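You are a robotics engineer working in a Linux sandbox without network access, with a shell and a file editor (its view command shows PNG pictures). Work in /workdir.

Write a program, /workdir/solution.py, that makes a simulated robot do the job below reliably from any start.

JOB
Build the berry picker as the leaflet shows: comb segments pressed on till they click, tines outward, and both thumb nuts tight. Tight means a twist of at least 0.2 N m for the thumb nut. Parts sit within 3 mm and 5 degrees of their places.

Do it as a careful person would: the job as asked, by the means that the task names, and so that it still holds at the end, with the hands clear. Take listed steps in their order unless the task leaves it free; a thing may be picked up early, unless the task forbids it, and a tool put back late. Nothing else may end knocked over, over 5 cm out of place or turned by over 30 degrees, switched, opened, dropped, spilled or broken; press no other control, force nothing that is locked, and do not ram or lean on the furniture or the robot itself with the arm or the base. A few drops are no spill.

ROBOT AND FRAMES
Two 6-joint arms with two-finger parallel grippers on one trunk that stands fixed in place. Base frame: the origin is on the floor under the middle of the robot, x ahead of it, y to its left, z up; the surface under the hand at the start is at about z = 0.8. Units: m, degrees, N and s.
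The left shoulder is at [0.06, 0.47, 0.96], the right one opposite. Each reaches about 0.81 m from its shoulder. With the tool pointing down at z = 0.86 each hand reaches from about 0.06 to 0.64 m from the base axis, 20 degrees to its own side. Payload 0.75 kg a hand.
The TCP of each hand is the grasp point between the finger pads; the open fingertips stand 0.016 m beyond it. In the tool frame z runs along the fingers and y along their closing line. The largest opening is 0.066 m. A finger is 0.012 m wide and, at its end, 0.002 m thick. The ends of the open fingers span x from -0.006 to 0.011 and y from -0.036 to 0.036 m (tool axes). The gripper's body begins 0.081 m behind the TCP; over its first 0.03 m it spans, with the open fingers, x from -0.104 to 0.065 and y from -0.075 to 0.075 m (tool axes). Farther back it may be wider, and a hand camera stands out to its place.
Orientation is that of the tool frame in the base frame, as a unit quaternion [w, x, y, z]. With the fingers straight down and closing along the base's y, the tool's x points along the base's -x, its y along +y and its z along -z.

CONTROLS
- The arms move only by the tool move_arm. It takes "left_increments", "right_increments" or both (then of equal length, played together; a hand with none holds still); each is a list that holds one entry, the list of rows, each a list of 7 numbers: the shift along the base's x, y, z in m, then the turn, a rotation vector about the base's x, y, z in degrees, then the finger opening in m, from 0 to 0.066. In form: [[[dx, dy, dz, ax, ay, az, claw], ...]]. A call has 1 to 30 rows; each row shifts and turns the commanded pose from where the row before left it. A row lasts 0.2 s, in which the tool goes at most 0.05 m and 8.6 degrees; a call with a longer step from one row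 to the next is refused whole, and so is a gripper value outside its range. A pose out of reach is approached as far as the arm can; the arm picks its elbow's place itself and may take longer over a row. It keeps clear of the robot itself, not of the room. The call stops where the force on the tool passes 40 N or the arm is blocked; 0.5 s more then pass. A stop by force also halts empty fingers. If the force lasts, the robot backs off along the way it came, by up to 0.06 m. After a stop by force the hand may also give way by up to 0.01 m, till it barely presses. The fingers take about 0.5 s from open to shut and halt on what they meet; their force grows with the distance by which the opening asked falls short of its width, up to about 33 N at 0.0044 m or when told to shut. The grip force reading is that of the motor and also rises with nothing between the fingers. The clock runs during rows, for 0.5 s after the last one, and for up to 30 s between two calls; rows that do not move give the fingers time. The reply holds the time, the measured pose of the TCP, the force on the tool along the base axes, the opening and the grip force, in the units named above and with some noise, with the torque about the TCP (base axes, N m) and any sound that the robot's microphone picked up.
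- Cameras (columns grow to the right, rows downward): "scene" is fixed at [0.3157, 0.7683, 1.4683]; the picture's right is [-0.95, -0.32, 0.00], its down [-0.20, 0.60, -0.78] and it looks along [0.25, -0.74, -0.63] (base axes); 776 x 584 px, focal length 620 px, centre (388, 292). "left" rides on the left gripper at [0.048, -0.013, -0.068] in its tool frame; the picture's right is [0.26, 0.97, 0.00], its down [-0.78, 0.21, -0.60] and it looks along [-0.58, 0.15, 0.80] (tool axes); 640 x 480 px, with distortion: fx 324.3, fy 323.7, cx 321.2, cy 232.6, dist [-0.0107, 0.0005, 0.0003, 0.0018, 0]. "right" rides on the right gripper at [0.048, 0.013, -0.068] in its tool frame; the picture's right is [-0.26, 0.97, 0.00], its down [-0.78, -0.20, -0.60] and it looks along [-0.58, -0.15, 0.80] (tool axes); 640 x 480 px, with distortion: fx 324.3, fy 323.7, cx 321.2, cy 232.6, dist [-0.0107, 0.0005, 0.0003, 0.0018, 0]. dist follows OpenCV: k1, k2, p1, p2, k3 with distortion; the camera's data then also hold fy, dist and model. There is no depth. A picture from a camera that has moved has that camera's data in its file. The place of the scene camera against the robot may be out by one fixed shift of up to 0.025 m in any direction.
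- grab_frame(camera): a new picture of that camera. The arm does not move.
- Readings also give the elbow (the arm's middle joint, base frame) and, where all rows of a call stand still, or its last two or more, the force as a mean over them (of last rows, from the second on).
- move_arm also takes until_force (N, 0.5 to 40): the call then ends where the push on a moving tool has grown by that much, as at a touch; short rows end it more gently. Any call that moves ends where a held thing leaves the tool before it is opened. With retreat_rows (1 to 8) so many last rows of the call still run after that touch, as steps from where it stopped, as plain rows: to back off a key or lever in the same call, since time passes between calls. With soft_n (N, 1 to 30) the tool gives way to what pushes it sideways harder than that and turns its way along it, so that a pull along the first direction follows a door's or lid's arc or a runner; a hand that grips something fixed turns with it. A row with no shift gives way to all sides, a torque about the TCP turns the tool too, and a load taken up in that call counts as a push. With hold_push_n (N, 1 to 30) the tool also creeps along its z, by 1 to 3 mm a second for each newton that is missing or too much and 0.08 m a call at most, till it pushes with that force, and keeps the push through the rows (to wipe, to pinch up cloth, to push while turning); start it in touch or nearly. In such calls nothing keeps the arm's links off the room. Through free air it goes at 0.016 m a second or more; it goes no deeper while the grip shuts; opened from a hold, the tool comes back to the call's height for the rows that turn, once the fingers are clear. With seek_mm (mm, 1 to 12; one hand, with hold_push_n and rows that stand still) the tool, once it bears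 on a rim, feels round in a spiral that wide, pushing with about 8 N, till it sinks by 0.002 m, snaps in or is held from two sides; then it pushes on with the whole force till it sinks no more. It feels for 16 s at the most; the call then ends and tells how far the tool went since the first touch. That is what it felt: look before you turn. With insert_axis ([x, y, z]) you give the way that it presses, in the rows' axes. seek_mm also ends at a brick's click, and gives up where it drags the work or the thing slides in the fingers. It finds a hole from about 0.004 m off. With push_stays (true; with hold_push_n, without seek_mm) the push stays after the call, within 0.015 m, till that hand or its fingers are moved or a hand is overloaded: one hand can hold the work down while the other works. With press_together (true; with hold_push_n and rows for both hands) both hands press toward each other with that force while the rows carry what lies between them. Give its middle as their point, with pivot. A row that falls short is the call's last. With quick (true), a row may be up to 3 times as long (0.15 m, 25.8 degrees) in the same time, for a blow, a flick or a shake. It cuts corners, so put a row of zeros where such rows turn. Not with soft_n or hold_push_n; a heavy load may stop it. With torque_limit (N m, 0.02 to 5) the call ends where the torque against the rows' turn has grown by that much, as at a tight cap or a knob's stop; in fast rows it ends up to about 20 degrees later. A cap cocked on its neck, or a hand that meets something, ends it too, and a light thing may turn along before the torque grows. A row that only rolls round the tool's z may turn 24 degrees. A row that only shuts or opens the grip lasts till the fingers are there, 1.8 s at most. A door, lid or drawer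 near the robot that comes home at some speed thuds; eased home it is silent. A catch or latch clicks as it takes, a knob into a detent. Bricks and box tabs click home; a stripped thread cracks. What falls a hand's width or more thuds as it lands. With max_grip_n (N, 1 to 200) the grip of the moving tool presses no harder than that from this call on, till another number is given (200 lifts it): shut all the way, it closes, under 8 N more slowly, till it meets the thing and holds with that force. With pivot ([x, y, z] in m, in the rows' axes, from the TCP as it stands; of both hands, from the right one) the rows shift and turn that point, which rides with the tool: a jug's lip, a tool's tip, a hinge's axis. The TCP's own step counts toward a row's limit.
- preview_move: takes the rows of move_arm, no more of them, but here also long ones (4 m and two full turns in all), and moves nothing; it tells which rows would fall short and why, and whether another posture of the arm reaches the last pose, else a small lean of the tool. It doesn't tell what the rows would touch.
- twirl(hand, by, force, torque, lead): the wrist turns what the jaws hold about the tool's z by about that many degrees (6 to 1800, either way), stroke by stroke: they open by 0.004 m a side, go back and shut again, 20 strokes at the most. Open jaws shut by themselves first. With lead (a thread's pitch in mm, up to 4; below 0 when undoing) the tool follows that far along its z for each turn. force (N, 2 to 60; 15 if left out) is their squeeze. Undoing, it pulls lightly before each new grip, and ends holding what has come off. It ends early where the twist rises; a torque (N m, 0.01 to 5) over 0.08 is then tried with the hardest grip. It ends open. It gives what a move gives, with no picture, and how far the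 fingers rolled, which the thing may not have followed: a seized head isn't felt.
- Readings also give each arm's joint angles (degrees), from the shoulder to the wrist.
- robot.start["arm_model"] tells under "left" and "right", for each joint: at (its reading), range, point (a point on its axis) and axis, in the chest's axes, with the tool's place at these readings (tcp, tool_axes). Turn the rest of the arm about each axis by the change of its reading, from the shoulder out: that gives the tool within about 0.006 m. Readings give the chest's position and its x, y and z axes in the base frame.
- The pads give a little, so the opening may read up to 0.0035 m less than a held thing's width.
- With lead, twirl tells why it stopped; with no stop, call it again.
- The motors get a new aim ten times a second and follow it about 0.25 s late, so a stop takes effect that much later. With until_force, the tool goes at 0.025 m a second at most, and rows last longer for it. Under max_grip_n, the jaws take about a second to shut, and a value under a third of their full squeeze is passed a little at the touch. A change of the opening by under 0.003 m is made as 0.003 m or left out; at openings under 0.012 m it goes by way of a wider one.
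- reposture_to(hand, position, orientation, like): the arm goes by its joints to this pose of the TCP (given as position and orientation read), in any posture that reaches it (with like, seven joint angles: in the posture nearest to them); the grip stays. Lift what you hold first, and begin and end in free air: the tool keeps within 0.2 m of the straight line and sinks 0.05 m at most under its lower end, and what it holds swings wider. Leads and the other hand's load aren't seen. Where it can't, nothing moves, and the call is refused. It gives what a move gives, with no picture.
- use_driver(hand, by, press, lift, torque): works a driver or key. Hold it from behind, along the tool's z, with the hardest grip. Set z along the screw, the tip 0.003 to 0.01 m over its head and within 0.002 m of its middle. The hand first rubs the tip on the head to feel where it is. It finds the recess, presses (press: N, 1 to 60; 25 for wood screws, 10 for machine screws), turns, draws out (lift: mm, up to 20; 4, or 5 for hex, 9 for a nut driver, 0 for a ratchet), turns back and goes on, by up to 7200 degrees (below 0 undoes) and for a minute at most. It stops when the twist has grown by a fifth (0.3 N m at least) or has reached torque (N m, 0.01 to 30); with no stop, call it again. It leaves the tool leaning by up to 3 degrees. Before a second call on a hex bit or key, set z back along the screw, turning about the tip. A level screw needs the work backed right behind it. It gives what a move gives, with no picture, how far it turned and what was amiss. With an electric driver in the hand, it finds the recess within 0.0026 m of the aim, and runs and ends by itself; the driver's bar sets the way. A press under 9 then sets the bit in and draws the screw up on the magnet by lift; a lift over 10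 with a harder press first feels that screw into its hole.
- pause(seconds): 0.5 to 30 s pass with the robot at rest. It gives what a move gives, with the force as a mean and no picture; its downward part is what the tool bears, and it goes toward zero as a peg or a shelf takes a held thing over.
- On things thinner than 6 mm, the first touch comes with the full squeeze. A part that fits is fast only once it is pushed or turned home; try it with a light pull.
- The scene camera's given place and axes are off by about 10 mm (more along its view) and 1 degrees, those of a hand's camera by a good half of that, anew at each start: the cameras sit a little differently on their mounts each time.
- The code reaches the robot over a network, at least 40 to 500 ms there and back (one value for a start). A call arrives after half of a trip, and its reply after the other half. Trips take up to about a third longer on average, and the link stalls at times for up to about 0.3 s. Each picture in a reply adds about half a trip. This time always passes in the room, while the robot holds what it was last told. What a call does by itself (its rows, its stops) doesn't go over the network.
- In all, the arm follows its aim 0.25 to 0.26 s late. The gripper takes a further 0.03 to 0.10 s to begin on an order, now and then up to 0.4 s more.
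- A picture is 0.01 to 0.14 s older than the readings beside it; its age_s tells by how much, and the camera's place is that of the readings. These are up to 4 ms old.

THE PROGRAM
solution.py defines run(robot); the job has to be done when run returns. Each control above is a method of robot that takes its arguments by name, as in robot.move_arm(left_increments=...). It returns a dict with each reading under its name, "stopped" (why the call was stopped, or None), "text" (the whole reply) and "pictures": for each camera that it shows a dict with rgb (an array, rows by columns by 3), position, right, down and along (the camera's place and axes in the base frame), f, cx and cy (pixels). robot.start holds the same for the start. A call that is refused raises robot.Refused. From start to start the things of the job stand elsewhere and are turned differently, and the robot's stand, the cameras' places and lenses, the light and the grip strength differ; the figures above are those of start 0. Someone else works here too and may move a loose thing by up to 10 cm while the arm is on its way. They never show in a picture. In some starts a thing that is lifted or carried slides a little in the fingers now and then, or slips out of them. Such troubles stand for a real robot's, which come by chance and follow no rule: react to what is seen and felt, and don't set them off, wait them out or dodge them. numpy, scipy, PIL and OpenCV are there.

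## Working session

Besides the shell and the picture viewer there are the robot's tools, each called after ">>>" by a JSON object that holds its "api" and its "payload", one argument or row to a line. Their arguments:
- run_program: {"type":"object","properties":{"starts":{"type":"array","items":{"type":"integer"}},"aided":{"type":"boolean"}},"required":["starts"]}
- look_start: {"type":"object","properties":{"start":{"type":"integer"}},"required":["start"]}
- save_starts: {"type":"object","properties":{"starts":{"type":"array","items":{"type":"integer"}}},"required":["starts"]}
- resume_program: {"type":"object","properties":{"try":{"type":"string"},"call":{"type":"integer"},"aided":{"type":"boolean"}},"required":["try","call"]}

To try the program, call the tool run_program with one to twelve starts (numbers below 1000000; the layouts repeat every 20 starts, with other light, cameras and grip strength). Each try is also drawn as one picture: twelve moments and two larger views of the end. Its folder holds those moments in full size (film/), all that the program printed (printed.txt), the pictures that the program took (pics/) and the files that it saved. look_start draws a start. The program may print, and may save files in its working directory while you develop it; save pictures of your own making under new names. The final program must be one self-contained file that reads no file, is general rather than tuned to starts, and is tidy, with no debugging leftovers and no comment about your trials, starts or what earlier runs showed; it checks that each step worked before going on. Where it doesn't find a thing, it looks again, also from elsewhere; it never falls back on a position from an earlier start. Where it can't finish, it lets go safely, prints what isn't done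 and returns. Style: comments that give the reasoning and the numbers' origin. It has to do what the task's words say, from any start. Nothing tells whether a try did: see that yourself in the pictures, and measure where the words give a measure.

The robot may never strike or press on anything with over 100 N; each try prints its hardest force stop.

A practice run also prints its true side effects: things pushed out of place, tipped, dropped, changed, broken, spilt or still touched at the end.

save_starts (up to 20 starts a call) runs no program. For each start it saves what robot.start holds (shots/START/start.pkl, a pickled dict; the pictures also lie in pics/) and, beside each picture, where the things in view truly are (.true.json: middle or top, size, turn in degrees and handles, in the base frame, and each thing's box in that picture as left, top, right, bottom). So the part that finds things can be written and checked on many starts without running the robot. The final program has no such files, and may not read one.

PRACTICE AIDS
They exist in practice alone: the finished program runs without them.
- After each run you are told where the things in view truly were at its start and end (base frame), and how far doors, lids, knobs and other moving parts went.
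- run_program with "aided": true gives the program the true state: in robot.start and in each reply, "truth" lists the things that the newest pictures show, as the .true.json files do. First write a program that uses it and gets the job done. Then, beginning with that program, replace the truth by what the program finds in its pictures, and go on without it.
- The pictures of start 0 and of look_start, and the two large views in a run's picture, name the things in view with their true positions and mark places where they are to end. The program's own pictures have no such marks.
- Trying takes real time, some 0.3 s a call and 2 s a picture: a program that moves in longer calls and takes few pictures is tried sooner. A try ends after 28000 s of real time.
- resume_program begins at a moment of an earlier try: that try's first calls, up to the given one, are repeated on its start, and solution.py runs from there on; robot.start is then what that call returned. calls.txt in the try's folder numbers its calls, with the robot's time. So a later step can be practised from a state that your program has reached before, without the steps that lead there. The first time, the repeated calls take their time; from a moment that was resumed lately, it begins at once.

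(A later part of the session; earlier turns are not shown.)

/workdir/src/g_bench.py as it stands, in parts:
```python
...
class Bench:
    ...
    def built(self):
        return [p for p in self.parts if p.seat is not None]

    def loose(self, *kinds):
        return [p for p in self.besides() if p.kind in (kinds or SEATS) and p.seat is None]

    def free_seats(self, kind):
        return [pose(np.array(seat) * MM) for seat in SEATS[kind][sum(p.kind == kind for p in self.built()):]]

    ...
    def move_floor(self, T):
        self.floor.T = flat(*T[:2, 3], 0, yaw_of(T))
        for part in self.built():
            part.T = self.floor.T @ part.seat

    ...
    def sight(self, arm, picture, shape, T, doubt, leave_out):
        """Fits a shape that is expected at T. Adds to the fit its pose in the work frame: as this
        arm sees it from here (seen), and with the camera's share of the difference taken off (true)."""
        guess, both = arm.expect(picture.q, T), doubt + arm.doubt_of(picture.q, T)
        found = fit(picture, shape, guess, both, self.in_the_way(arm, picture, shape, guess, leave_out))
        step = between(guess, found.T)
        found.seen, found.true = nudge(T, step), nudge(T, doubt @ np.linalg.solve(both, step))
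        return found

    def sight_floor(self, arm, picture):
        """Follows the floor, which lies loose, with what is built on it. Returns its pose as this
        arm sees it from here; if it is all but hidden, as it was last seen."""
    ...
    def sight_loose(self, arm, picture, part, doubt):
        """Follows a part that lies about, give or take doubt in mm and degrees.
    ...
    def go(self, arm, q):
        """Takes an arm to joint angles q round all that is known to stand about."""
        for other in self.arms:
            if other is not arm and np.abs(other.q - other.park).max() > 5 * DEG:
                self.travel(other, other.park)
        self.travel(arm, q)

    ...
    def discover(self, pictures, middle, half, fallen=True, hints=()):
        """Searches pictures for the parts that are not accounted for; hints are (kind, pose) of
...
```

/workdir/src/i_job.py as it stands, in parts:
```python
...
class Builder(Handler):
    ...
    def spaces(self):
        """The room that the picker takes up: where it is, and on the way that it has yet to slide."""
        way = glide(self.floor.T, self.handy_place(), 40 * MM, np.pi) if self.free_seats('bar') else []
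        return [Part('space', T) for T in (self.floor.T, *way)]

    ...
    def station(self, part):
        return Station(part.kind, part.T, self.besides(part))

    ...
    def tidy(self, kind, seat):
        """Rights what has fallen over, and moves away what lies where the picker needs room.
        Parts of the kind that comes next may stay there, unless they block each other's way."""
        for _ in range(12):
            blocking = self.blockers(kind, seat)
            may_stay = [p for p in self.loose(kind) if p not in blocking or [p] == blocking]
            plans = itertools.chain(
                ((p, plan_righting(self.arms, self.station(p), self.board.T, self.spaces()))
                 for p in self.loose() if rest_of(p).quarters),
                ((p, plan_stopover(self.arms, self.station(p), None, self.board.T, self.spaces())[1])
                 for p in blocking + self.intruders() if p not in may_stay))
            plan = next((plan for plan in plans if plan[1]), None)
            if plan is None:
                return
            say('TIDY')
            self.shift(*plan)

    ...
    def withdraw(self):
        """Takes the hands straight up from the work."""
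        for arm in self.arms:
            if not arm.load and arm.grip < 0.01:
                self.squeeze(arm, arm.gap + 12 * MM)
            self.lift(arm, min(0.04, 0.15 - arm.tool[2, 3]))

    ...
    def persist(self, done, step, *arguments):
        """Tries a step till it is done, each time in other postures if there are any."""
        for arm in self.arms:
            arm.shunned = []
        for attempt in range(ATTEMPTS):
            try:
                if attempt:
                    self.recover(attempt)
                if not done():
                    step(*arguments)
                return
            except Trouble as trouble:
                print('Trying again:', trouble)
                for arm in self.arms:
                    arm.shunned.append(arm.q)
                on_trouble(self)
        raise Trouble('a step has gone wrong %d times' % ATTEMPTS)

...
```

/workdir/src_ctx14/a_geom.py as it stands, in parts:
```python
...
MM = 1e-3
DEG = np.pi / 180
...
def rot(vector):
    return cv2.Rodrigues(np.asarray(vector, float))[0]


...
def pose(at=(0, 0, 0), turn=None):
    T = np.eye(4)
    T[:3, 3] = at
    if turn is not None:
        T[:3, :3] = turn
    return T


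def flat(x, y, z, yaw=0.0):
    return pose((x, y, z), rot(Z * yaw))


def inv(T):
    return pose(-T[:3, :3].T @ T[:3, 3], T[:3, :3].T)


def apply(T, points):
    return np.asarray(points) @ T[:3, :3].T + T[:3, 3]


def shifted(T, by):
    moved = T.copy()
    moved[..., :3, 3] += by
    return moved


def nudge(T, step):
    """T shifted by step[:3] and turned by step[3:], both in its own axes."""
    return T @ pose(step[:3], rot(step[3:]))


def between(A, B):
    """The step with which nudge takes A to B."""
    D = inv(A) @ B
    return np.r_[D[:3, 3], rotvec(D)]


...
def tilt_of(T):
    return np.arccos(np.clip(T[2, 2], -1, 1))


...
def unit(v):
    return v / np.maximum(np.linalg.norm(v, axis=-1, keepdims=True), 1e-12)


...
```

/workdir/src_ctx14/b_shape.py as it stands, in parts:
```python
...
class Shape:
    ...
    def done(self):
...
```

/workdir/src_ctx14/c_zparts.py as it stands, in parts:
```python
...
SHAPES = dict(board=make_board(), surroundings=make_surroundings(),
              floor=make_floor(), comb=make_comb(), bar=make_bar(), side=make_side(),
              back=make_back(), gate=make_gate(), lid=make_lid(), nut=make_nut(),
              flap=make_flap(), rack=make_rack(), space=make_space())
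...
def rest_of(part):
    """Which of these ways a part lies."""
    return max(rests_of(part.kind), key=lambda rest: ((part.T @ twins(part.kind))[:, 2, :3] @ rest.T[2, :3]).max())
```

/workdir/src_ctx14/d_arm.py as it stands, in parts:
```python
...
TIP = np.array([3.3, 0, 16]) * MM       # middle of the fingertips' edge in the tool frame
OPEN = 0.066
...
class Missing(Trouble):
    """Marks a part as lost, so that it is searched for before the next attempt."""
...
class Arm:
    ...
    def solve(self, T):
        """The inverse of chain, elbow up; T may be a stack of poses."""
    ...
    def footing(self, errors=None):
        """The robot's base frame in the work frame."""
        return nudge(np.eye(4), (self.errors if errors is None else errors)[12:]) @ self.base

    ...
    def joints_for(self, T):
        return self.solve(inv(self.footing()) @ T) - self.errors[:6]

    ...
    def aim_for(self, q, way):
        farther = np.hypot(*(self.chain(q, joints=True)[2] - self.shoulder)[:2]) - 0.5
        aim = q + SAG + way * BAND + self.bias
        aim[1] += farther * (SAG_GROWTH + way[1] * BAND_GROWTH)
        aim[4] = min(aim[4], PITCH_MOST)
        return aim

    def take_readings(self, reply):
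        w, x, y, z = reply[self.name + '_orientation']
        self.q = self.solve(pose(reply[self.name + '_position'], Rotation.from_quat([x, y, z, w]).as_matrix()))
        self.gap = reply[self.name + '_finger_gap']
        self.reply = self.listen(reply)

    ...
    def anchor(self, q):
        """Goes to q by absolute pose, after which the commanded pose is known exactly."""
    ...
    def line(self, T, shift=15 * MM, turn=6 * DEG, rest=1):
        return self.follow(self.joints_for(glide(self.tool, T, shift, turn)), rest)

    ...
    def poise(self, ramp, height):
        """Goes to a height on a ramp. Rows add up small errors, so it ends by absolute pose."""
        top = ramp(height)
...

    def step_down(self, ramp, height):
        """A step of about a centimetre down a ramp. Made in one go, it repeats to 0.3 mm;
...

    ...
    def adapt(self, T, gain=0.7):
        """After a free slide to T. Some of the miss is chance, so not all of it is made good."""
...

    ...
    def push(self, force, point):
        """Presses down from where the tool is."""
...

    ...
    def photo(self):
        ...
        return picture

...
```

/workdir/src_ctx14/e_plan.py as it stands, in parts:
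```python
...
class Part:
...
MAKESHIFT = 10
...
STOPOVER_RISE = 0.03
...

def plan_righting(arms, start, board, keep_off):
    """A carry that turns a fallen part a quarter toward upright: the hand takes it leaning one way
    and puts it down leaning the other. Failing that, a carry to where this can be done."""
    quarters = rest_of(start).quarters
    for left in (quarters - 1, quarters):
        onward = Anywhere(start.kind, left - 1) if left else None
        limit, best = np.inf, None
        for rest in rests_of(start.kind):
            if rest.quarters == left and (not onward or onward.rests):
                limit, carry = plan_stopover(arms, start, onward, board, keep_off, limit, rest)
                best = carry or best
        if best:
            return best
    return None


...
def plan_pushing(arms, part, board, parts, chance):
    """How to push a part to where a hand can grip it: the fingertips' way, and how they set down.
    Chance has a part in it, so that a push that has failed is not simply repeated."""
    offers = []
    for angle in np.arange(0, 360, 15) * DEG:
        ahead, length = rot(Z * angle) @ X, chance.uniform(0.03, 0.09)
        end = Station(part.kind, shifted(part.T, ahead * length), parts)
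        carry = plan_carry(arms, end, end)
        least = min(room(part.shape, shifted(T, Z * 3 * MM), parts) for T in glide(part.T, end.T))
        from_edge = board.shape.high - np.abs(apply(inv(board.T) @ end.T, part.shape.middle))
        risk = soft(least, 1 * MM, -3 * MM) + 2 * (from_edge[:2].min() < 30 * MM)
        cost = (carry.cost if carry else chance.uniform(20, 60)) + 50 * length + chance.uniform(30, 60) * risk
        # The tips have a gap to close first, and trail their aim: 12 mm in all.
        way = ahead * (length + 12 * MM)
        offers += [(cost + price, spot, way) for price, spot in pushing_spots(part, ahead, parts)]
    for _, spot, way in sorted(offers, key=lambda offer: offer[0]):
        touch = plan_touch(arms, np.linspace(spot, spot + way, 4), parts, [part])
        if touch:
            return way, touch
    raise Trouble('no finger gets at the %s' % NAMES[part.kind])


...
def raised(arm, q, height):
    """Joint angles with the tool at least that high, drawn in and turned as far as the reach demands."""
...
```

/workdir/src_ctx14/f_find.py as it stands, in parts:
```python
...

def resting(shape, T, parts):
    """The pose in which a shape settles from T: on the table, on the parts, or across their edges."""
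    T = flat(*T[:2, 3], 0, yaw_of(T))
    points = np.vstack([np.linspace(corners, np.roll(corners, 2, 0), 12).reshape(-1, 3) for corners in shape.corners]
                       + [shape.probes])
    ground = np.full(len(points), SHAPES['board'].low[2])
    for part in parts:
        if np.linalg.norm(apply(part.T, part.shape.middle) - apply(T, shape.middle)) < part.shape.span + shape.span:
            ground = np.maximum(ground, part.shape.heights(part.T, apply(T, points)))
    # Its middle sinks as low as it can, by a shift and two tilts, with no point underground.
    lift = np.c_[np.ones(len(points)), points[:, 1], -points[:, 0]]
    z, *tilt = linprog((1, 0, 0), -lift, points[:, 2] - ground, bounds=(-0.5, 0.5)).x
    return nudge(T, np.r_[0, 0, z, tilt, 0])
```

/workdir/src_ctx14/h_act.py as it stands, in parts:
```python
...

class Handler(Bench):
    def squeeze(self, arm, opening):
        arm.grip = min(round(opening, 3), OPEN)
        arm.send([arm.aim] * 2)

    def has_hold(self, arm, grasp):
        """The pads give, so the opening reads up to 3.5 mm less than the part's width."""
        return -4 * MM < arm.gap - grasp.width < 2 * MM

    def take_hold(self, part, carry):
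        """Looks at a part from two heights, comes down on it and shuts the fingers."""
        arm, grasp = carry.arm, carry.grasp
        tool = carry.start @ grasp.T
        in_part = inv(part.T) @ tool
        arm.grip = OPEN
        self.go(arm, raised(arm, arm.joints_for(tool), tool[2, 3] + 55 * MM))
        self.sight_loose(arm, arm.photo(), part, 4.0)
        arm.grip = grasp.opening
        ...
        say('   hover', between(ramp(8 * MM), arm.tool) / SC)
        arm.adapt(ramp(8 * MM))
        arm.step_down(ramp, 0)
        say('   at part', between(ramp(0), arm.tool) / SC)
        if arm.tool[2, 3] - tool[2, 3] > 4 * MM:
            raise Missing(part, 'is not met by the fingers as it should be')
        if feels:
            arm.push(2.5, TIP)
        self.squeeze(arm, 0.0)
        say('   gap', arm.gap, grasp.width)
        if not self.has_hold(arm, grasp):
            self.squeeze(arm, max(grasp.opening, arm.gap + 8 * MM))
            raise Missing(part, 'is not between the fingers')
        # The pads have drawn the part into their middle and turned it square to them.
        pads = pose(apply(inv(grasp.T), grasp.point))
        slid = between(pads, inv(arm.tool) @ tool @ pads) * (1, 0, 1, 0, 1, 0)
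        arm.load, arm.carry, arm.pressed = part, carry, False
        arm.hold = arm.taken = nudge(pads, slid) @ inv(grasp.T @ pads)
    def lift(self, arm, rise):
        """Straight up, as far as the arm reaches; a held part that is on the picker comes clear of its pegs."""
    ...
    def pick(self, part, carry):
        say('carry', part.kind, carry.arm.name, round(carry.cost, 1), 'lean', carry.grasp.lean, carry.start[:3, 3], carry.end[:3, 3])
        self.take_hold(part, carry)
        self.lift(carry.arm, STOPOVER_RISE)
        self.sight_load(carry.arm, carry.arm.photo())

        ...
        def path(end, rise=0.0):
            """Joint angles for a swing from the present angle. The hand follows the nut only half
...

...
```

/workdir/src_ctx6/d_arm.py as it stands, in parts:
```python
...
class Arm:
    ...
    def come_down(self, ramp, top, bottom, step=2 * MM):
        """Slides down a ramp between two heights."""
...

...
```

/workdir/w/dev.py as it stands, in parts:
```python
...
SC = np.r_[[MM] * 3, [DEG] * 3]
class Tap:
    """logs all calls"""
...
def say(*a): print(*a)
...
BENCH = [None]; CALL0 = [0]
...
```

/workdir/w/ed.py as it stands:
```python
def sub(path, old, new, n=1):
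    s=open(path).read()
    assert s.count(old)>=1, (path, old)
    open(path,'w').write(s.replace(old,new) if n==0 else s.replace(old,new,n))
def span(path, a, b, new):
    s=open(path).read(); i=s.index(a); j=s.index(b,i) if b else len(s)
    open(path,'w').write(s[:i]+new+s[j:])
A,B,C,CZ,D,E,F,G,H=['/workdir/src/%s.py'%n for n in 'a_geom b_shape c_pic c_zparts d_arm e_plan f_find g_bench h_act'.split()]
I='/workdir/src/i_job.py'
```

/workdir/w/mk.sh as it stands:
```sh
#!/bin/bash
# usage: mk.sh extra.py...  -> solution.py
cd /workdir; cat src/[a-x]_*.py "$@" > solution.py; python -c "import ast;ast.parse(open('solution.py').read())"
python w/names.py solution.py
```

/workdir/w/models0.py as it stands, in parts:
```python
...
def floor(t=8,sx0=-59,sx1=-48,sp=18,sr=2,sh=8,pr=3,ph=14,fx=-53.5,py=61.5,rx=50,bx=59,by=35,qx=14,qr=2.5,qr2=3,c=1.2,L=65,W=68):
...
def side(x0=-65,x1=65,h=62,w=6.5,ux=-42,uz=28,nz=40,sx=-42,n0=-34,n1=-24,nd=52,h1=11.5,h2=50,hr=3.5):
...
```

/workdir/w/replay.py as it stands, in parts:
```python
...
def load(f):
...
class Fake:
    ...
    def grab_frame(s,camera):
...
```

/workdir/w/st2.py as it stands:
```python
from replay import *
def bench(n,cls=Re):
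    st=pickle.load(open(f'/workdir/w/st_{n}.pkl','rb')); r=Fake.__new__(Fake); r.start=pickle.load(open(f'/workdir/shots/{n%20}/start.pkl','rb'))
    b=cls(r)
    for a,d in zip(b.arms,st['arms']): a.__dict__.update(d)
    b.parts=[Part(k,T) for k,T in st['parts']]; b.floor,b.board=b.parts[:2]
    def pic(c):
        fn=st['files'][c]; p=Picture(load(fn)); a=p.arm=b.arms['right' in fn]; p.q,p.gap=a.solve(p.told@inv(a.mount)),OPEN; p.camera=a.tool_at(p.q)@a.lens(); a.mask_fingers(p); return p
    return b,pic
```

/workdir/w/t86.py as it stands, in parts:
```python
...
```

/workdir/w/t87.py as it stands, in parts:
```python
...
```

```bash
cd /workdir; grep -n "slipped" runs/04[0157]_*/printed.txt | sed 's/printed.txt//;s/Trying again: //'; grep -c "" /dev/null; for f in runs/03[12589]_*/log.txt; do grep -H "slipped\|SLID" $f | cut -c1-130; done; grep -n "def bar" -A22 src/b_shape.py; sed -n 60,125p keep/047_start3015/calls.txt | tr '\n' ';'; sed -n 850,860p keep/047_start3015/calls.txt | tr '\n' ';'
```

```text
runs/041_start2009/:15:the thumb nut has slipped out of the fingers
runs/041_start2012/:8:the side has slipped out of the fingers
runs/041_start2021/:12:the handle plate has slipped out of the fingers
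runs/045_start3005/:8:the clamp bar has slipped out of the fingers
runs/045_start3007/:9:the side has slipped out of the fingers
runs/045_start3007/:14:the thumb nut has slipped out of the fingers
runs/047_start3012/:1:the thumb nut has slipped out of the fingers
runs/047_start3013/:8:the side has slipped out of the fingers
runs/047_start3015/:1:the thumb nut has slipped out of the fingers
runs/047_start3015/:2:the thumb nut has slipped out of the fingers
runs/047_start3015/:19:the thumb nut has slipped out of the fingers
0
runs/031_start60/log.txt:   fit      SLID 0.49 n142/142 [-1.1 -3.4  0.  -4.7  0.5  0.1]
runs/031_start61/log.txt:Trying again: the nut has slipped out of the fingers
runs/031_start61/log.txt:   fit      SLID 0.67 n39/81 [ 0.   0.7  0.5  2.1 -0.  -0. ]
runs/031_start63/log.txt:   fit      SLID 0.63 n55/55 [ 1.  17.4  6.6 25.7 -1.3  0.9]
runs/031_start63/log.txt:   fit      SLID 0.62 n61/61 [ 0.4 16.4  6.5 27.  -0.3 -0.4]
runs/031_start64/log.txt:   fit      SLID 0.88 n54/54 [ 1.  -0.4  2.4 -1.2 -1.1 -0.3]
runs/031_start64/log.txt:   fit      SLID 0.46 n50/50 [-0.2  1.3 -1.9  0.4 -0.  -0. ]
runs/031_start65/log.txt:   fit      SLID 0.80 n43/90 [-0.1 -0.8  0.6 -3.1  0.1  0.2]
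runs/031_start65/log.txt:   fit      SLID 0.70 n57/115 [-0.  -0.7 -2.2 -5.2  0.   0.1]
runs/031_start65/log.txt:Trying again: the bar has slipped out of the fingers
runs/031_start67/log.txt:   fit      SLID 0.93 n81/81 [-0.2 -1.4 -2.  -2.6 -0.  -0.1]
runs/031_start67/log.txt:   fit      SLID 0.63 n84/84 [-1.2  0.  -5.  -0.1  2.2  0. ]
runs/031_start67/log.txt:   fit      SLID 0.75 n70/70 [-1.   0.  -4.   0.   1.5  0. ]
runs/031_start67/log.txt:   fit      SLID 0.66 n69/69 [-0.2 -6.4 -2.1 -8.6  0.2 -0.4]
runs/031_start67/log.txt:   fit      SLID 0.91 n56/56 [-0.2  0.5  3.7  0.1  0.3 -0.2]
runs/031_start67/log.txt:   fit      SLID 0.79 n58/58 [ -0.1 -12.6  -1.  -19.4  -0.    0.1]
runs/031_start67/log.txt:   fit      SLID 0.76 n67/67 [ 1.   0.2  2.9  0.2 -1.  -0.4]
runs/031_start72/log.txt:   fit      SLID 0.55 n148/148 [0.2 1.  3.1 1.4 0.2 0.5]
runs/031_start73/log.txt:   fit      SLID 0.56 n55/117 [ 0.  -0.1 -2.5 -2.4 -0.1  0.1]
runs/031_start73/log.txt:   fit      SLID 0.72 n40/40 [ 0.1 -0.2  4.3 -0.3  0.2 -0.2]
runs/031_start73/log.txt:   fit      SLID 0.81 n40/40 [-0.4 -0.2 -2.5 -0.3  0.2  0.1]
runs/031_start73/log.txt:   fit      SLID 0.49 n153/153 [-1.3 -3.2  0.1 -4.4  1.2 -0. ]
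runs/031_start74/log.txt:   fit      SLID 0.65 n70/120 [ 0.1 -0.4 -0.4 -7.4 -0.1 -0.4]
runs/031_start74/log.txt:   fit      SLID 0.59 n30/80 [ 0.  -0.3 -1.6  0.5 -0.  -0.2]
runs/031_start74/log.txt:   fit      SLID 0.49 n57/123 [-0.2  8.1  6.  36.1  0.4 -0.1]
runs/031_start75/log.txt:   fit      SLID 0.55 n60/120 [ 0.1  0.5 -3.8 -0.6 -0.  -0.1]
runs/031_start75/log.txt:   fit      SLID 0.56 n66/136 [ 0.1 -0.1 -3.   0.4 -0.2 -0.2]
runs/031_start75/log.txt:   fit      SLID 0.65 n83/83 [ 0.6 -0.  -4.1  0.1  0.3  0.1]
runs/031_start75/log.txt:   fit      SLID 0.58 n106/106 [ 0.  -4.1 -3.  -6.7 -0.2  0.1]
runs/031_start75/log.txt:   fit      SLID 0.67 n70/70 [ -1.1 -16.    1.5 -24.4   0.9   0.4]
runs/031_start75/log.txt:   fit      SLID 0.69 n80/80 [ -0.4 -19.4  -1.  -28.1   0.5   0. ]
runs/031_start79/log.txt:   fit      SLID 0.59 n57/126 [ 0.3 -0.2 -2.7  0.4 -0.1  0. ]
runs/031_start79/log.txt:   fit      SLID 0.64 n66/128 [-0.3 -1.4 -3.7 -2.   0.1  0.3]
runs/032_start82/log.txt:   fit      SLID 0.73 n46/46 [ 5.2 -0.2 -2.6 -0.2 -5.7  0.4]
runs/032_start82/log.txt:   fit      SLID 0.57 n51/51 [-0.1  1.2 -2.1  0.1  0.   0. ]
runs/032_start86/log.txt:   fit      SLID 0.48 n64/131 [ 0.1  0.9 -2.4 -0.2 -0.1 -0.2]
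runs/032_start86/log.txt:   fit      SLID 0.48 n65/133 [ 0.1 -1.6 -1.7 -0.3 -0.3 -0.2]
runs/032_start86/log.txt:   fit      SLID 0.56 n61/61 [ 0.4 -1.4 -1.6 -0.2 -0.2 -0.1]
runs/032_start86/log.txt:   fit      SLID 0.84 n58/58 [-0.9 -0.4  1.6 -0.3  0.7 -0.2]
runs/032_start86/log.txt:Trying again: the lid has slipped out of the fingers
runs/032_start88/log.txt:   fit      SLID 0.85 n85/85 [-0.1 -0.2  0.4 -0.   0.   0.1]
runs/032_start89/log.txt:   fit      SLID 0.57 n70/124 [ 0.  -0.3 -3.   0.2 -0.  -0.1]
runs/032_start89/log.txt:   fit      SLID 0.56 n52/52 [ 0.3  0.6 -3.4  0.   0.  -0. ]
runs/032_start90/log.txt:   fit      SLID 0.77 n80/80 [-0.2 -1.3  2.1 -0.2 -0.2 -0.4]
runs/032_start90/log.txt:   fit      SLID 0.68 n51/51 [ 0.4 -0.  -8.  -0.   0.4  0.3]
runs/032_start90/log.txt:   fit      SLID 0.71 n74/74 [-0.1  5.5 -2.7  5.9  0.2  0.3]
runs/032_start90/log.txt:   fit      SLID 0.62 n43/43 [ 0.3  0.1 -1.6  0.  -0.  -0.1]
runs/032_start94/log.txt:   fit      SLID 0.65 n32/73 [ 0.1 -0.8  2.1  0.   0.   0.1]
runs/032_start95/log.txt:   fit      SLID 0.53 n59/123 [-0.1  0.7 -2.8  0.2  0.1 -0.2]
runs/032_start95/log.txt:   fit      SLID 0.66 n90/90 [-0.   0.8  1.1 -1.6 -0.2 -0.6]
runs/032_start95/log.txt:   fit      SLID 0.67 n65/65 [ 0.  -0.7 -1.  -0.3 -0.   0. ]
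runs/032_start95/log.txt:   fit      SLID 0.57 n66/66 [ 0.  -3.  -2.6 -4.2  0.1 -0.1]
runs/032_start95/log.txt:   fit      SLID 0.70 n47/47 [-0.1  0.5 -1.9  0.2 -0.  -0. ]
runs/032_start96/log.txt:   fit      SLID 0.61 n65/128 [-0.1  0.3 -2.9  0.3  0.   0.1]
runs/032_start96/log.txt:   fit      SLID 0.66 n43/96 [-0.1  0.1  2.5  0.2 -0.   0. ]
runs/032_start96/log.txt:   fit      SLID 0.58 n85/85 [-0.1 -1.4 -0.2 -3.8 -0.1 -0.3]
runs/032_start96/log.txt:   fit      SLID 0.78 n86/86 [-0.   2.2  1.1  3.  -0.1 -0.4]
runs/032_start96/log.txt:   fit      SLID 0.75 n88/88 [ 0.   3.2  0.9  6.1 -0.1 -0. ]
runs/032_start96/log.txt:   fit      SLID 0.72 n88/88 [ 0.2  1.7 -0.2  5.5  0.   0.3]
runs/032_start96/log.txt:   fit      SLID 0.66 n87/87 [ 0.2  2.7 -0.2  5.1 -0.1 -0.1]
runs/032_start96/log.txt:   fit      SLID 0.68 n91/91 [ 0.1  0.7 -0.1  2.8 -0.1  0.1]
runs/032_start96/log.txt:   fit      SLID 0.66 n94/94 [ 0.   1.9  0.5  4.7 -0.1  0. ]
runs/032_start96/log.txt:   fit      SLID 0.62 n95/95 [ 0.1  1.7  0.1  5.2 -0.2  0. ]
runs/032_start96/log.txt:   fit      SLID 0.64 n98/98 [ 0.1  2.4  0.1  3.  -0.1 -0.3]
runs/032_start96/log.txt:   fit      SLID 0.63 n99/99 [-0.1  1.4 -1.1  4.9 -0.1 -0.3]
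runs/032_start96/log.txt:   fit      SLID 0.77 n84/84 [ 0.   3.7  0.8  7.2 -0.2 -0.8]
runs/032_start96/log.txt:   fit      SLID 0.71 n85/85 [0.  1.6 0.1 3.9 0.  0.3]
runs/032_start96/log.txt:   fit      SLID 0.70 n87/87 [ 0.2  1.6 -0.1  4.5  0.   0.1]
runs/032_start96/log.txt:   fit      SLID 0.70 n89/89 [ 0.2  2.3  0.1  4.7 -0.1 -0.2]
runs/032_start96/log.txt:   fit      SLID 0.69 n90/90 [ 0.1  1.5  0.3  4.4 -0.1  0.1]
runs/032_start96/log.txt:   fit      SLID 0.66 n94/94 [-0.1  1.  -3.5  4.8 -0.1  0.2]
runs/032_start96/log.txt:   fit      SLID 0.74 n109/109 [ 0.2  2.   2.6  4.5 -0.1 -0.4]
runs/032_start96/log.txt:   fit      SLID 0.70 n117/117 [ 0.3  2.6  1.7  6.3 -0.2  0.1]
runs/032_start96/log.txt:   fit      SLID 0.70 n119/119 [ 0.1  1.9  1.7  5.1 -0.1  0.2]
runs/032_start96/log.txt:   fit      SLID 0.70 n121/121 [ 0.   1.1  1.2  3.3 -0.2  0.1]
runs/032_start96/log.txt:Trying again: the side has slipped out of the fingers
runs/032_start96/log.txt:   fit      SLID 0.76 n123/123 [ 2.4  0.  -1.6 -0.  -0.6 -0. ]
runs/032_start96/log.txt:   fit      SLID 0.59 n71/71 [-0.2 -2.5 -0.6 -3.   0.1  0.5]
runs/032_start96/log.txt:   fit      SLID 0.64 n71/71 [ 0.2 -2.4 -0.5 -2.8 -0.2  0.3]
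runs/032_start96/log.txt:   fit      SLID 0.71 n41/41 [ 3.4 -0.1  1.9 -0.1 -4.3  0.2]
runs/032_start97/log.txt:   fit      SLID 0.82 n42/92 [-0.1  0.1  2.3  0.1 -0.   0.2]
runs/032_start97/log.txt:   fit      SLID 0.69 n54/54 [-0.  -0.4 -1.3 -0.1  0.2  0.1]
runs/032_start97/log.txt:   fit      SLID 0.66 n44/44 [-0.3 -0.1  2.2 -0.1  0.5 -0. ]
runs/032_start98/log.txt:   fit      SLID 0.51 n95/95 [ 0.5  1.3 -5.   0.1 -0.3 -0.3]
runs/032_start98/log.txt:   fit      SLID 0.79 n50/50 [ 0.4  0.  -3.7  0.1  0.1  0.1]
runs/035_start100/log.txt:Trying again: the side has slipped out of the fingers
runs/035_start100/log.txt:    raise Missing(part, 'has slipped out of the fingers')
runs/035_start100/log.txt:<run_path>.Missing: the side has slipped out of the fingers
runs/035_start101/log.txt:   fit      SLID 0.67 n51/51 [ 0.3  0.5 -1.6  0.1  0.  -0. ]
runs/035_start101/log.txt:   fit      SLID 0.51 n43/115 [ 1.5  0.1 -1.3  0.1 -1.2 -0.2]
runs/035_start101/log.txt:Trying again: the side has slipped out of the fingers
runs/035_start101/log.txt:    raise Missing(part, 'has slipped out of the fingers')
runs/035_start101/log.txt:<run_path>.Missing: the side has slipped out of the fingers
runs/035_start102/log.txt:Trying again: the comb has slipped out of the fingers
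runs/035_start102/log.txt:    raise Missing(part, 'has slipped out of the fingers')
runs/035_start102/log.txt:<run_path>.Missing: the comb has slipped out of the fingers
runs/035_start103/log.txt:Trying again: the side has slipped out of the fingers
runs/035_start103/log.txt:    raise Missing(part, 'has slipped out of the fingers')
runs/035_start103/log.txt:<run_path>.Missing: the side has slipped out of the fingers
runs/035_start104/log.txt:   fit      SLID 0.59 n79/79 [-1.1  0.2 -6.2 -0.1  2.9  0.2]
runs/035_start104/log.txt:Trying again: the gate has slipped out of the fingers
runs/035_start104/log.txt:    raise Missing(part, 'has slipped out of the fingers')
runs/035_start104/log.txt:<run_path>.Missing: the gate has slipped out of the fingers
runs/035_start105/log.txt:Trying again: the comb has slipped out of the fingers
runs/035_start105/log.txt:    raise Missing(part, 'has slipped out of the fingers')
runs/035_start105/log.txt:<run_path>.Missing: the comb has slipped out of the fingers
runs/035_start106/log.txt:Trying again: the side has slipped out of the fingers
runs/035_start106/log.txt:    raise Missing(part, 'has slipped out of the fingers')
runs/035_start106/log.txt:<run_path>.Missing: the side has slipped out of the fingers
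runs/035_start107/log.txt:   fit      SLID 0.66 n88/88 [-0.5 -0.  -7.3  0.   1.9 -0.3]
runs/035_start107/log.txt:Trying again: the gate has slipped out of the fingers
runs/035_start107/log.txt:    raise Missing(part, 'has slipped out of the fingers')
runs/035_start107/log.txt:<run_path>.Missing: the gate has slipped out of the fingers
runs/035_start108/log.txt:Trying again: the comb has slipped out of the fingers
runs/035_start108/log.txt:    raise Missing(part, 'has slipped out of the fingers')
runs/035_start108/log.txt:<run_path>.Missing: the comb has slipped out of the fingers
runs/035_start112/log.txt:Trying again: the side has slipped out of the fingers
runs/035_start112/log.txt:    raise Missing(part, 'has slipped out of the fingers')
runs/035_start112/log.txt:<run_path>.Missing: the side has slipped out of the fingers
runs/035_start114/log.txt:Trying again: the comb has slipped out of the fingers
runs/035_start114/log.txt:    raise Missing(part, 'has slipped out of the fingers')
runs/035_start114/log.txt:<run_path>.Missing: the comb has slipped out of the fingers
runs/038_start140/log.txt:   fit      SLID 0.74 n83/83 [-0.2 -1.4  0.9 -0.2 -0.1 -0.2]
runs/038_start140/log.txt:   fit      SLID 0.55 n54/54 [-0.4 -0.6 -3.1 -0.4  0.  -0. ]
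runs/038_start140/log.txt:   fit      SLID 0.52 n53/53 [-0.   1.2 -1.4  2.7  0.   0.1]
runs/038_start141/log.txt:   fit      SLID 0.63 n37/37 [ 1.1 -0.1  2.1  0.  -1.9 -0.2]
runs/038_start141/log.txt:   fit      SLID 0.62 n39/39 [ 5.2  0.   7.9  0.  -8.9 -0. ]
runs/038_start146/log.txt:   fit      SLID 0.46 n66/128 [-0.   0.  -3.3  0.4  0.1 -0. ]
runs/038_start146/log.txt:   fit      SLID 0.48 n57/114 [-0.1  0.7 -1.6  0.2  0.1 -0. ]
runs/038_start146/log.txt:   fit      SLID 0.60 n60/127 [ 0.1 -0.3 -4.2  0.6 -0.   0. ]
runs/038_start146/log.txt:   fit      SLID 0.69 n52/52 [-0.3  2.3  2.3  0.2  0.5 -0. ]
runs/038_start146/log.txt:   fit      SLID 0.54 n54/54 [-0.2  0.2 -2.   0.3  0.  -0. ]
runs/038_start146/log.txt:   fit      SLID 0.66 n52/52 [ 0.1  0.3 -6.6  0.2 -0.   0. ]
runs/038_start147/log.txt:   fit      SLID 0.74 n86/86 [-0.2 -1.5  0.8 -0.6 -0.2 -0.3]
runs/038_start147/log.txt:   fit      SLID 0.76 n84/84 [ 0.  -1.8 -0.  -6.7 -0.   0.1]
runs/038_start147/log.txt:   fit      SLID 0.79 n86/86 [ 0.1  0.  -0.4 -1.2 -0.1 -0. ]
runs/038_start147/log.txt:   fit      SLID 0.77 n87/87 [ 0.  -1.   0.4 -2.8 -0.  -0.3]
runs/038_start147/log.txt:   fit      SLID 0.62 n113/113 [-0.  -0.2 -1.1 -0.2  0.2 -0. ]
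runs/038_start147/log.txt:   fit      SLID 0.78 n54/54 [-0.6 -0.   4.5  0.   1.7 -0.2]
runs/038_start147/log.txt:   fit      SLID 0.84 n51/51 [ 0.2 -0.1  3.5 -0.   0.1 -0.2]
runs/038_start149/log.txt:   fit      SLID 0.75 n39/39 [ 4.1  1.8  1.5  2.9 -5.3  0.8]
runs/038_start150/log.txt:   fit      SLID 0.66 n51/51 [ 0.2  0.7 -1.8 -0.   0.1 -0. ]
runs/038_start150/log.txt:   fit      SLID 0.61 n71/121 [-0.1  0.8  0.4 -0.3  0.1  0. ]
runs/038_start150/log.txt:   fit      SLID 0.71 n89/89 [ 0.4  1.  -4.7  0.3 -0.2 -0.1]
runs/038_start150/log.txt:   fit      SLID 0.70 n91/91 [ 0.1  1.9  0.4  3.6 -0.1  0. ]
runs/038_start150/log.txt:   fit      SLID 0.70 n96/96 [ 0.1  1.7 -0.3  3.6 -0.3 -0.1]
runs/038_start150/log.txt:   fit      SLID 0.55 n95/95 [ 0.1  1.7 -4.2  0.3 -0.1  0.1]
runs/038_start150/log.txt:   fit      SLID 0.56 n84/84 [-0.1  0.2  0.4 -0.6 -0.  -0.1]
runs/038_start150/log.txt:   fit      SLID 0.60 n193/193 [-3.3 -1.  -2.3 -1.1  4.8 -0. ]
runs/038_start150/log.txt:   fit      SLID 0.52 n184/184 [-1.3  0.1  6.3  0.6  0.3 -0.8]
runs/038_start150/log.txt:   fit      SLID 0.72 n54/54 [ 0.2  1.3 -0.6 -0.3  0.1 -0. ]
runs/038_start152/log.txt:   fit      SLID 0.74 n44/44 [-0.1 -0.1  4.  -0.1  0.5 -0.2]
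runs/038_start152/log.txt:   fit      SLID 0.53 n113/113 [-0.4  6.3  1.3  8.4  0.3  0.4]
runs/038_start154/log.txt:   fit      SLID 0.48 n153/153 [-0.8 -0.3  4.1 -0.4  0.5  0.1]
runs/038_start155/log.txt:   fit      SLID 0.72 n36/36 [ 2.2  0.   3.4  0.1 -2.9  0.4]
runs/038_start155/log.txt:   fit      SLID 0.71 n51/51 [-0.1 -1.7  0.7 -0.  -0.1 -0. ]
runs/038_start155/log.txt:Trying again: the thumb nut has slipped out of the fingers
runs/038_start158/log.txt:   fit      SLID 0.64 n70/122 [ 0.   0.5 -2.8  0.  -0.  -0.2]
runs/038_start158/log.txt:Trying again: the handle plate has slipped out of the fingers
runs/038_start158/log.txt:   fit      SLID 0.50 n55/55 [ 0.2  0.5 -2.3  0.1 -0.   0. ]
57:    def bar(self, centre, axis, low, high, radius, stuff, pitch=3.0, cone=0.0):
58-        """A round bar along an axis; its last stretch of length cone tapers."""
59-        u, v, w = np.roll(np.eye(3), -axis - 1, axis=0)
60-        c = centre[0] * u + centre[1] * v
61-        for side in (-1, 1):
62-            self.edge(c + low * w, c + (high - cone) * w, w, w, stuff, pitch, side * radius)
63-        angles = np.arange(8) * np.pi / 4
64-        self.solid(np.c_[np.cos(angles), np.sin(angles)] * radius + centre, axis, low, high)
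65-
66-    def lump(self, corners, stuff, pitch=3.0):
67-        """The convex body round some corners."""
68-        corners = np.array(corners, float)
69-        hull = ConvexHull(corners)
70-        normals = hull.equations[:, :3]
71-        for i, k in itertools.product(range(len(normals)), range(3)):
72-            j = hull.neighbors[i, k]
73-            if i < j and normals[i] @ normals[j] < 0.95:
74-                self.edge(*corners[np.delete(hull.simplices[i], k)], normals[i], normals[j], stuff, pitch)
75-        self.solids.append((normals, -hull.equations[:, 3] * MM))
76-        self.corners.append(corners * MM)
77-
78-    def add(self, other, T):
79-        rows = np.array(other.rows)
60 156.9 s move_arm;61 157.0 s grab_frame;62 158.9 s move_arm;63 159.1 s grab_frame;64 160.0 s reposture_to;65 160.9 s reposture_to;66 161.8 s reposture_to;67 163.0 s move_arm;68 165.2 s move_arm;69 165.4 s grab_frame;70 172.6 s move_arm;71 174.9 s move_arm;72 175.8 s reposture_to;73 178.2 s move_arm;74 182.4 s move_arm;75 182.6 s grab_frame;76 184.7 s move_arm;77 184.8 s grab_frame;78 186.5 s move_arm;79 186.7 s grab_frame;80 196.3 s move_arm;81 196.4 s grab_frame;82 203.0 s move_arm;83 203.1 s grab_frame;84 217.5 s move_arm;85 217.6 s grab_frame;86 219.6 s move_arm;87 219.7 s grab_frame;88 220.7 s reposture_to;89 221.5 s reposture_to;90 222.4 s reposture_to;91 223.6 s move_arm;92 225.9 s move_arm;93 226.0 s grab_frame;94 228.2 s move_arm;95 228.3 s grab_frame;96 229.7 s move_arm;97 230.6 s reposture_to;98 233.2 s move_arm;99 234.4 s move_arm;100 235.6 s move_arm;101 237.7 s move_arm;102 242.3 s move_arm;103 242.5 s grab_frame;104 244.5 s move_arm;105 244.6 s grab_frame;106 245.6 s reposture_to;107 246.5 s reposture_to;108 247.4 s reposture_to;109 248.7 s move_arm;110 250.9 s move_arm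;111 251.0 s grab_frame;112 253.4 s move_arm;113 254.2 s reposture_to;114 256.6 s move_arm;115 261.7 s move_arm;116 261.8 s grab_frame;117 264.0 s move_arm;118 264.1 s grab_frame;119 265.8 s move_arm;120 265.9 s grab_frame;121 275.6 s move_arm;122 275.7 s grab_frame;123 281.9 s move_arm;124 282.0 s grab_frame;125 294.0 s move_arm;850 1702.9 s reposture_to;851 1704.1 s move_arm;852 1706.3 s move_arm;853 1706.5 s grab_frame;854 1708.6 s move_arm;855 1709.5 s reposture_to;856 1711.9 s move_arm;857 1714.1 s move_arm;858 1714.2 s grab_frame;859 1716.5 s move_arm;860 1716.7 s grab_frame;
```

```bash
cd /workdir && cp -r src src_v4 && cat > /tmp/e.py <<'EOF'
import sys; sys.path.insert(0,'/workdir/w')
from ed import *
sub(F, "def resting(shape, T, parts):", '''def way_to_ground(shape, T, eye):
    """One camera tells little along its line of sight. So a thing that seems sunk into the board or
    the table, or afloat by less than a tine's height, has this way to go along that line."""
    lowest, ray = apply(T, shape.hull)[:, 2].min(), unit(eye - apply(T, shape.middle))
    for ground in (0, SHAPES['board'].low[2]):
        if -7 * MM < lowest - ground < 3 * MM:
            return ray * (ground - lowest) / max(ray[2], 0.5)
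    return np.zeros(3)


def resting(shape, T, parts):''')
sub(G, """        found.seen, found.true = nudge(T, step), nudge(T, doubt @ np.linalg.solve(both, step))
""", """        found.seen, found.true = nudge(T, step), nudge(T, doubt @ np.linalg.solve(both, step))
        if tilt_of(T) > 45 * DEG:
            way = way_to_ground(shape, found.true, picture.camera[:3, 3])
            found.seen, found.true = shifted(found.seen, way), shifted(found.true, way)
""")
span(H, "    def take_hold(self", "        self.squeeze(arm, 0.0)\n        say('   gap'", '''    def come_down(self, arm, part, in_part, halt, aside, feels):
        """Looks at a part from just above it and lowers the open fingers round it, with a halt at
        which the arm's miss is made good. Returns the tool's pose that the grasp calls for."""
        arm.line(arm.ramp(part.T @ in_part, TIP)(halt + 12 * MM), shift=10 * MM, rest=2)
        tool = self.sight_loose(arm, arm.photo(), part, 1.5) @ in_part
        # Both tips are to reach the board, although a lying gate slopes by some 3 degrees on its axle.
        if feels and abs(tool[2, 1]) < 5 * DEG:
            level = rot(np.cross(Z, tool[:3, 1]) * tool[2, 1]) @ tool[:3, :3]
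            tool = pose(apply(tool, TIP) - level @ TIP - Z * 1.5 * MM, level)
        ramp = arm.ramp(shifted(tool, tool[:3, 1] * aside), TIP)
        arm.poise(ramp, halt + 12 * MM)
        arm.step_down(ramp, halt)
        say('   hover', between(ramp(halt), arm.tool) / SC, arm.reply[arm.name + '_wrist_force'], (arm.q - arm.joints_for(ramp(halt))) / DEG)
        arm.adapt(ramp(halt))
        arm.step_down(ramp, 0)
        say('   at part', between(ramp(0), arm.tool) / SC, arm.reply[arm.name + '_wrist_force'], (arm.q - arm.joints_for(ramp(0))) / DEG)
        return tool

    def take_hold(self, part, carry):
        """Looks at a part from two heights, comes down on it and shuts the fingers."""
        arm, grasp = carry.arm, carry.grasp
        tool = carry.start @ grasp.T
        in_part = inv(part.T) @ tool
        arm.grip = OPEN
        self.go(arm, raised(arm, arm.joints_for(tool), tool[2, 3] + 55 * MM))
        self.sight_loose(arm, arm.photo(), part, 4.0)
        arm.grip = grasp.opening
        # Tines and a lying gate are only 4 to 5 mm high, so the tips feel for the board.
        feels = grasp.price > MAKESHIFT or (part.kind == 'gate' and rest_of(part).quarters)
        # A lying side or back leaves the open fingers 2 mm each. So they halt clear above it, and if
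        # one of them lands on it all the same, they try a little to either side.
        halt, asides = (15, (0, 0, 1.5, -1.5, 3, -3)) if grasp.width > OPEN - 8 * MM else (8, (0,))
        for aside in asides:
            tool = self.come_down(arm, part, in_part, halt * MM, aside * MM, feels)
            if arm.tool[2, 3] - tool[2, 3] < 4 * MM:
                break
        else:
            raise Missing(part, 'is not met by the fingers as it should be')
        if feels:
            arm.push(2.5, TIP)
''')
sub(H, """class Handler(Bench):
""", """class Handler(Bench):
    misses = 0      # picks that have failed in a row

""")
sub(H, """        self.take_hold(part, carry)
        self.lift(carry.arm, STOPOVER_RISE)
""", """        self.misses += 1
        self.take_hold(part, carry)
        self.misses = 0
        self.lift(carry.arm, STOPOVER_RISE)
""")
sub(E, '''def plan_righting(arms, start, board, keep_off):
    """A carry that turns a fallen part a quarter toward upright: the hand takes it leaning one way
    and puts it down leaning the other. Failing that, a carry to where this can be done."""
    quarters = rest_of(start).quarters
    for left in (quarters - 1, quarters):
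''', '''def plan_righting(arms, start, board, keep_off, elsewhere=False):
    """A carry that turns a fallen part a quarter toward upright: the hand takes it leaning one way
    and puts it down leaning the other. Failing that, or if it is to be tried elsewhere, a carry to
    where this can be done."""
    quarters = rest_of(start).quarters
    for left in sorted((quarters - 1, quarters), reverse=elsewhere):
''')
sub(I, """                ((p, plan_righting(self.arms, self.station(p), self.board.T, self.spaces()))
""", """                ((p, plan_righting(self.arms, self.station(p), self.board.T, self.spaces(), self.misses % 3 == 2))
""")
sub(E, '''    Chance has a part in it, so that a push that has failed is not simply repeated."""
    offers = []
''', '''    Chance has a part in it, so that a push that has failed is not simply repeated."""
    def remoteness(T):
        return min(np.linalg.norm(apply(arm.footing(), arm.shoulder) - T[:3, 3]) for arm in arms)

    offers = []
''')
sub(E, """        cost = (carry.cost if carry else chance.uniform(20, 60))""", """        risk += not carry and remoteness(end.T) > remoteness(part.T)
        cost = (carry.cost if carry else chance.uniform(20, 60))""")
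EOF
python /tmp/e.py; cd w; (OMP_NUM_THREADS=1 python t87.py > /tmp/a.txt 2>&1 &); OMP_NUM_THREADS=1 python t86.py; sleep 5; cut -c1-130 /tmp/a.txt | head -10
cat > r19.py <<'EOF'


@quiet
def run(robot):
    robot = Tap(robot); n = int(os.getcwd().split('start')[-1]); print(time.strftime('%H:%M:%S'))
    st = pickle.load(open(f'/workdir/w/st_{n}.pkl', 'rb'))
    b = BENCH[0] = Builder.__new__(Builder); b.robot = robot; b.arms = []; b.chance = np.random.default_rng(0)
    for d in st['arms']:
        a = Arm.__new__(Arm); a.__dict__.update(d); a.robot = robot; a.q = a.aim = a.park; a.reply = dict(time_s=0); b.arms.append(a)
    b.parts = [Part(k, T) for k, T in st['parts'] if k not in ('comb', 'bar', 'side')]; b.floor, b.board = b.parts[:2]; b.F = pose((.425, .055, .815))
    for kind, count in (('comb', 6), ('bar', 1), ('side', 1)):
        for seat in b.free_seats(kind)[:count]:
            p = Part(kind, seat); p.seat, p.fast = seat, True; b.parts.append(p)
    b.move_floor(flat(-.015, -.038, 0, 2 * DEG)); b.floor_seen = b.floor.T
    a = b.arms[0]; a.take_readings(robot.pause(seconds=0.5)); a.anchor(a.aim_for(a.q, np.zeros(6)))
    p = Part('side', pickle.load(open('/workdir/w/side3013.pkl', 'rb'))); b.parts.append(p)
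    c = plan_righting(b.arms, b.station(p), b.board.T, b.spaces()); tool = c.start @ c.grasp.T; ip = inv(p.T) @ tool
    print('OLD WAY', c.grasp.lean); a.grip = OPEN
    b.go(a, raised(a, a.joints_for(tool), tool[2, 3] + 55 * MM)); b.sight_loose(a, a.photo(), p, 4.0)
    b.come_down(a, p, ip, 8 * MM, 0, False); a.photo(); robot.grab_frame(camera='scene'); b.withdraw()
    print('NEW WAY'); count = len(b.built())
    try: b.persist(lambda: not rest_of(b.loose('side')[0]).quarters, b.tidy, 'side', b.free_seats('side')[0]); print('RIGHTED')
    except (Trouble, SystemExit) as e: print('END', e)
EOF
python - <<'EOF'
from st2 import *
b,pic=bench(3013); eng.say=lambda *a:None
b.parts=[p for p in b.parts if p.kind in('floor','board','surroundings','rack')]
b.floor.T=flat(-.015,-.038,0); b.parts+=[Part('side',b.floor.T@pose((0,.0615,.009)))]
b.lacking=lambda k: 2-len(b.loose('side')) if k=='side' else 0
b.discover([pic(c) for c in [351,353,355,357,359]],(0,.2),(.15,.15)); pickle.dump(b.parts[-1].T,open('side3013.pkl','wb')); print(b.parts[-1].T)
EOF
cd ..; w/mk.sh w/dev.py w/r19.py
```

```text
116 nut [ -83.7 -173.2   -0.1] 0.0 (np.float64(4.799591745793871e-06), 0, 0) (np.float64(9.599183491587742e-06), 0)
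796 nut [  44.3 -144.7   15.5] 177.8 (np.float64(10.142408769673018), 135, 90) (np.float64(2.978700026223071), 195)
858 nut [  12.4 -227.7   15.6] 177.5 (np.float64(10.10197722087853), 225, 90) (np.float64(2.374510434557794), 180)
878 nut [   6.8 -150.5   15.4] 178.1 (np.float64(10.24157958992457), 135, 90) (np.float64(2.5180220374094864), 180)
899 nut [ -34.3 -224.8   15.4] 177.9 (np.float64(10.171227647921139), 225, 90) (np.float64(2.3653720324363006), 180)
939 nut [  15.3 -140.    15.4] 178.0 (np.float64(10.193225141561069), 225, 90) (np.float64(3.0270804247472665), 165)
351 side [-24.5 210.9   6.7] [-0.04 57.3  -0.25] (np.float64(8.454295527808602), 45, array([0.  , 0.  , 0.03]), 90)
   fit side 0.79 n146/146 [-0.3 -0.2 -0.8 -0.  -0.   0.1]
   seen [-23.8 211.3   6.5] [ 0.07 57.3  -0.24] true [-23.7 211.3   6.7] part in tool [-36.     1.32  50.26] q [  8.  10. 126.  68
   fit side 0.79 n137/137 [ 0.1 -0.1 -0.1  0.  -0.   0. ]
   seen [-23.6 211.2   6.5] [ 0.08 57.3  -0.26] true [-23.6 211.2   6.7] part in tool [-12.56   0.04  25.32] q [  8.  17. 126.  73
370 side [-24.4 210.8   6.7] [-0.04 57.3  -0.22] (np.float64(8.453733978386994), 45, array([0.  , 0.  , 0.03]), 90)
   fit side 0.96 n68/68 [-0.5 -0.3 -0.6 -0.1 -0.1  0. ]
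   seen [-24.  211.5   6.5] [-0.02 57.3  -0.09] true [-24.  211.5   6.6] part in tool [42.73 -1.6  51.44] q [   9.   10.  126.   6
   fit side 0.89 n103/103 [-0.8  0.   0.1  0.2 -0.1  0.1]
   seen [-24.2 212.3   6.5] [ 0.07 57.3  -0.25] true [-24.2 212.4   6.6] part in tool [18.18 -0.08 25.77] q [   9.   16.  126.   7
[[ 0.18 -0.   -0.98  0.01]
 [-0.98 -0.   -0.18  0.22]
 [-0.    1.   -0.    0.01]
 [ 0.    0.    0.    1.  ]]
```

>>> {"api": "resume_program", "payload": {
  "try": "047_start3013",
  "call": 341,
  "aided": true
}}

```text
start 3013: the program ran to its end; ended at 790 s after 48 calls; force stops 0; side effects: none; picture: runs/048_start3013/film.png
truly, at the start (base frame, m): clamp bar middle [0.419, -0.245, 0.829], turned 93.0 degrees; picker side middle [0.505, 0.335, 0.852], turned -90.0 degrees; picker side middle [0.505, 0.275, 0.852], turned -90.0 degrees; picker back middle [0.555, -0.195, 0.852], turned -90.0 degrees; berry gate middle [0.505, -0.195, 0.847], turned -90.0 degrees; handle plate middle [0.335, -0.225, 0.84], turned -90.0 degrees; comb segment middle [0.303, 0.401, 0.824], turned -3.0 degrees; comb segment middle [0.485, 0.149, 0.824], turned 85.0 degrees; comb segment middle [0.39, 0.316, 0.824], turned -159.0 degrees; comb segment middle [0.287, 0.266, 0.824], turned -104.0 degrees; comb segment middle [0.34, 0.198, 0.824], turned -73.0 degrees; comb segment middle [0.267, 0.109, 0.824], turned 22.0 degrees; thumb nut middle [0.324, 0.136, 0.823], turned 174.0 degrees; thumb nut middle [0.284, -0.081, 0.823], turned -110.0 degrees; picker floor middle [0.425, 0.055, 0.862], turned -90.0 degrees; picker work board middle [0.445, 0.055, 0.807], turned -90.0 degrees
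truly, at the end (base frame, m): clamp bar middle [0.356, 0.015, 0.839], turned 92.0 degrees; picker side middle [0.429, 0.28, 0.846], turned 10.0 degrees; picker side middle [0.407, 0.078, 0.856], turned -88.0 degrees; handle plate middle [0.335, -0.225, 0.84], turned -90.0 degrees; comb segment middle [0.319, -0.032, 0.834], turned -88.0 degrees; comb segment middle [0.318, -0.014, 0.834], turned -88.0 degrees; comb segment middle [0.316, 0.04, 0.834], turned -88.0 degrees; comb segment middle [0.317, 0.022, 0.834], turned -88.0 degrees; comb segment middle [0.317, 0.004, 0.834], turned -88.0 degrees; comb segment middle [0.315, 0.058, 0.834], turned -88.0 degrees; thumb nut middle [0.324, 0.136, 0.823], turned 174.0 degrees; thumb nut middle [0.284, -0.081, 0.823], turned -110.0 degrees; side wall block middle [0.514, 0.306, 0.824], turned 0.0 degrees; picker work board middle [0.445, 0.055, 0.807], turned -90.0 degrees; picker floor middle [0.41, 0.016, 0.862], turned -88.0 degrees; dry leaf middle [0.596, 0.483, 0.801], turned -10.0 degrees
   fit held side 0.60 n104/104 [ 0.8  0.1 -0.7 -0.  -0.2  0. ]
   put down [-1.48 -0.4  -0.48 -0.3  -0.2   0.08]
RIGHTED
```

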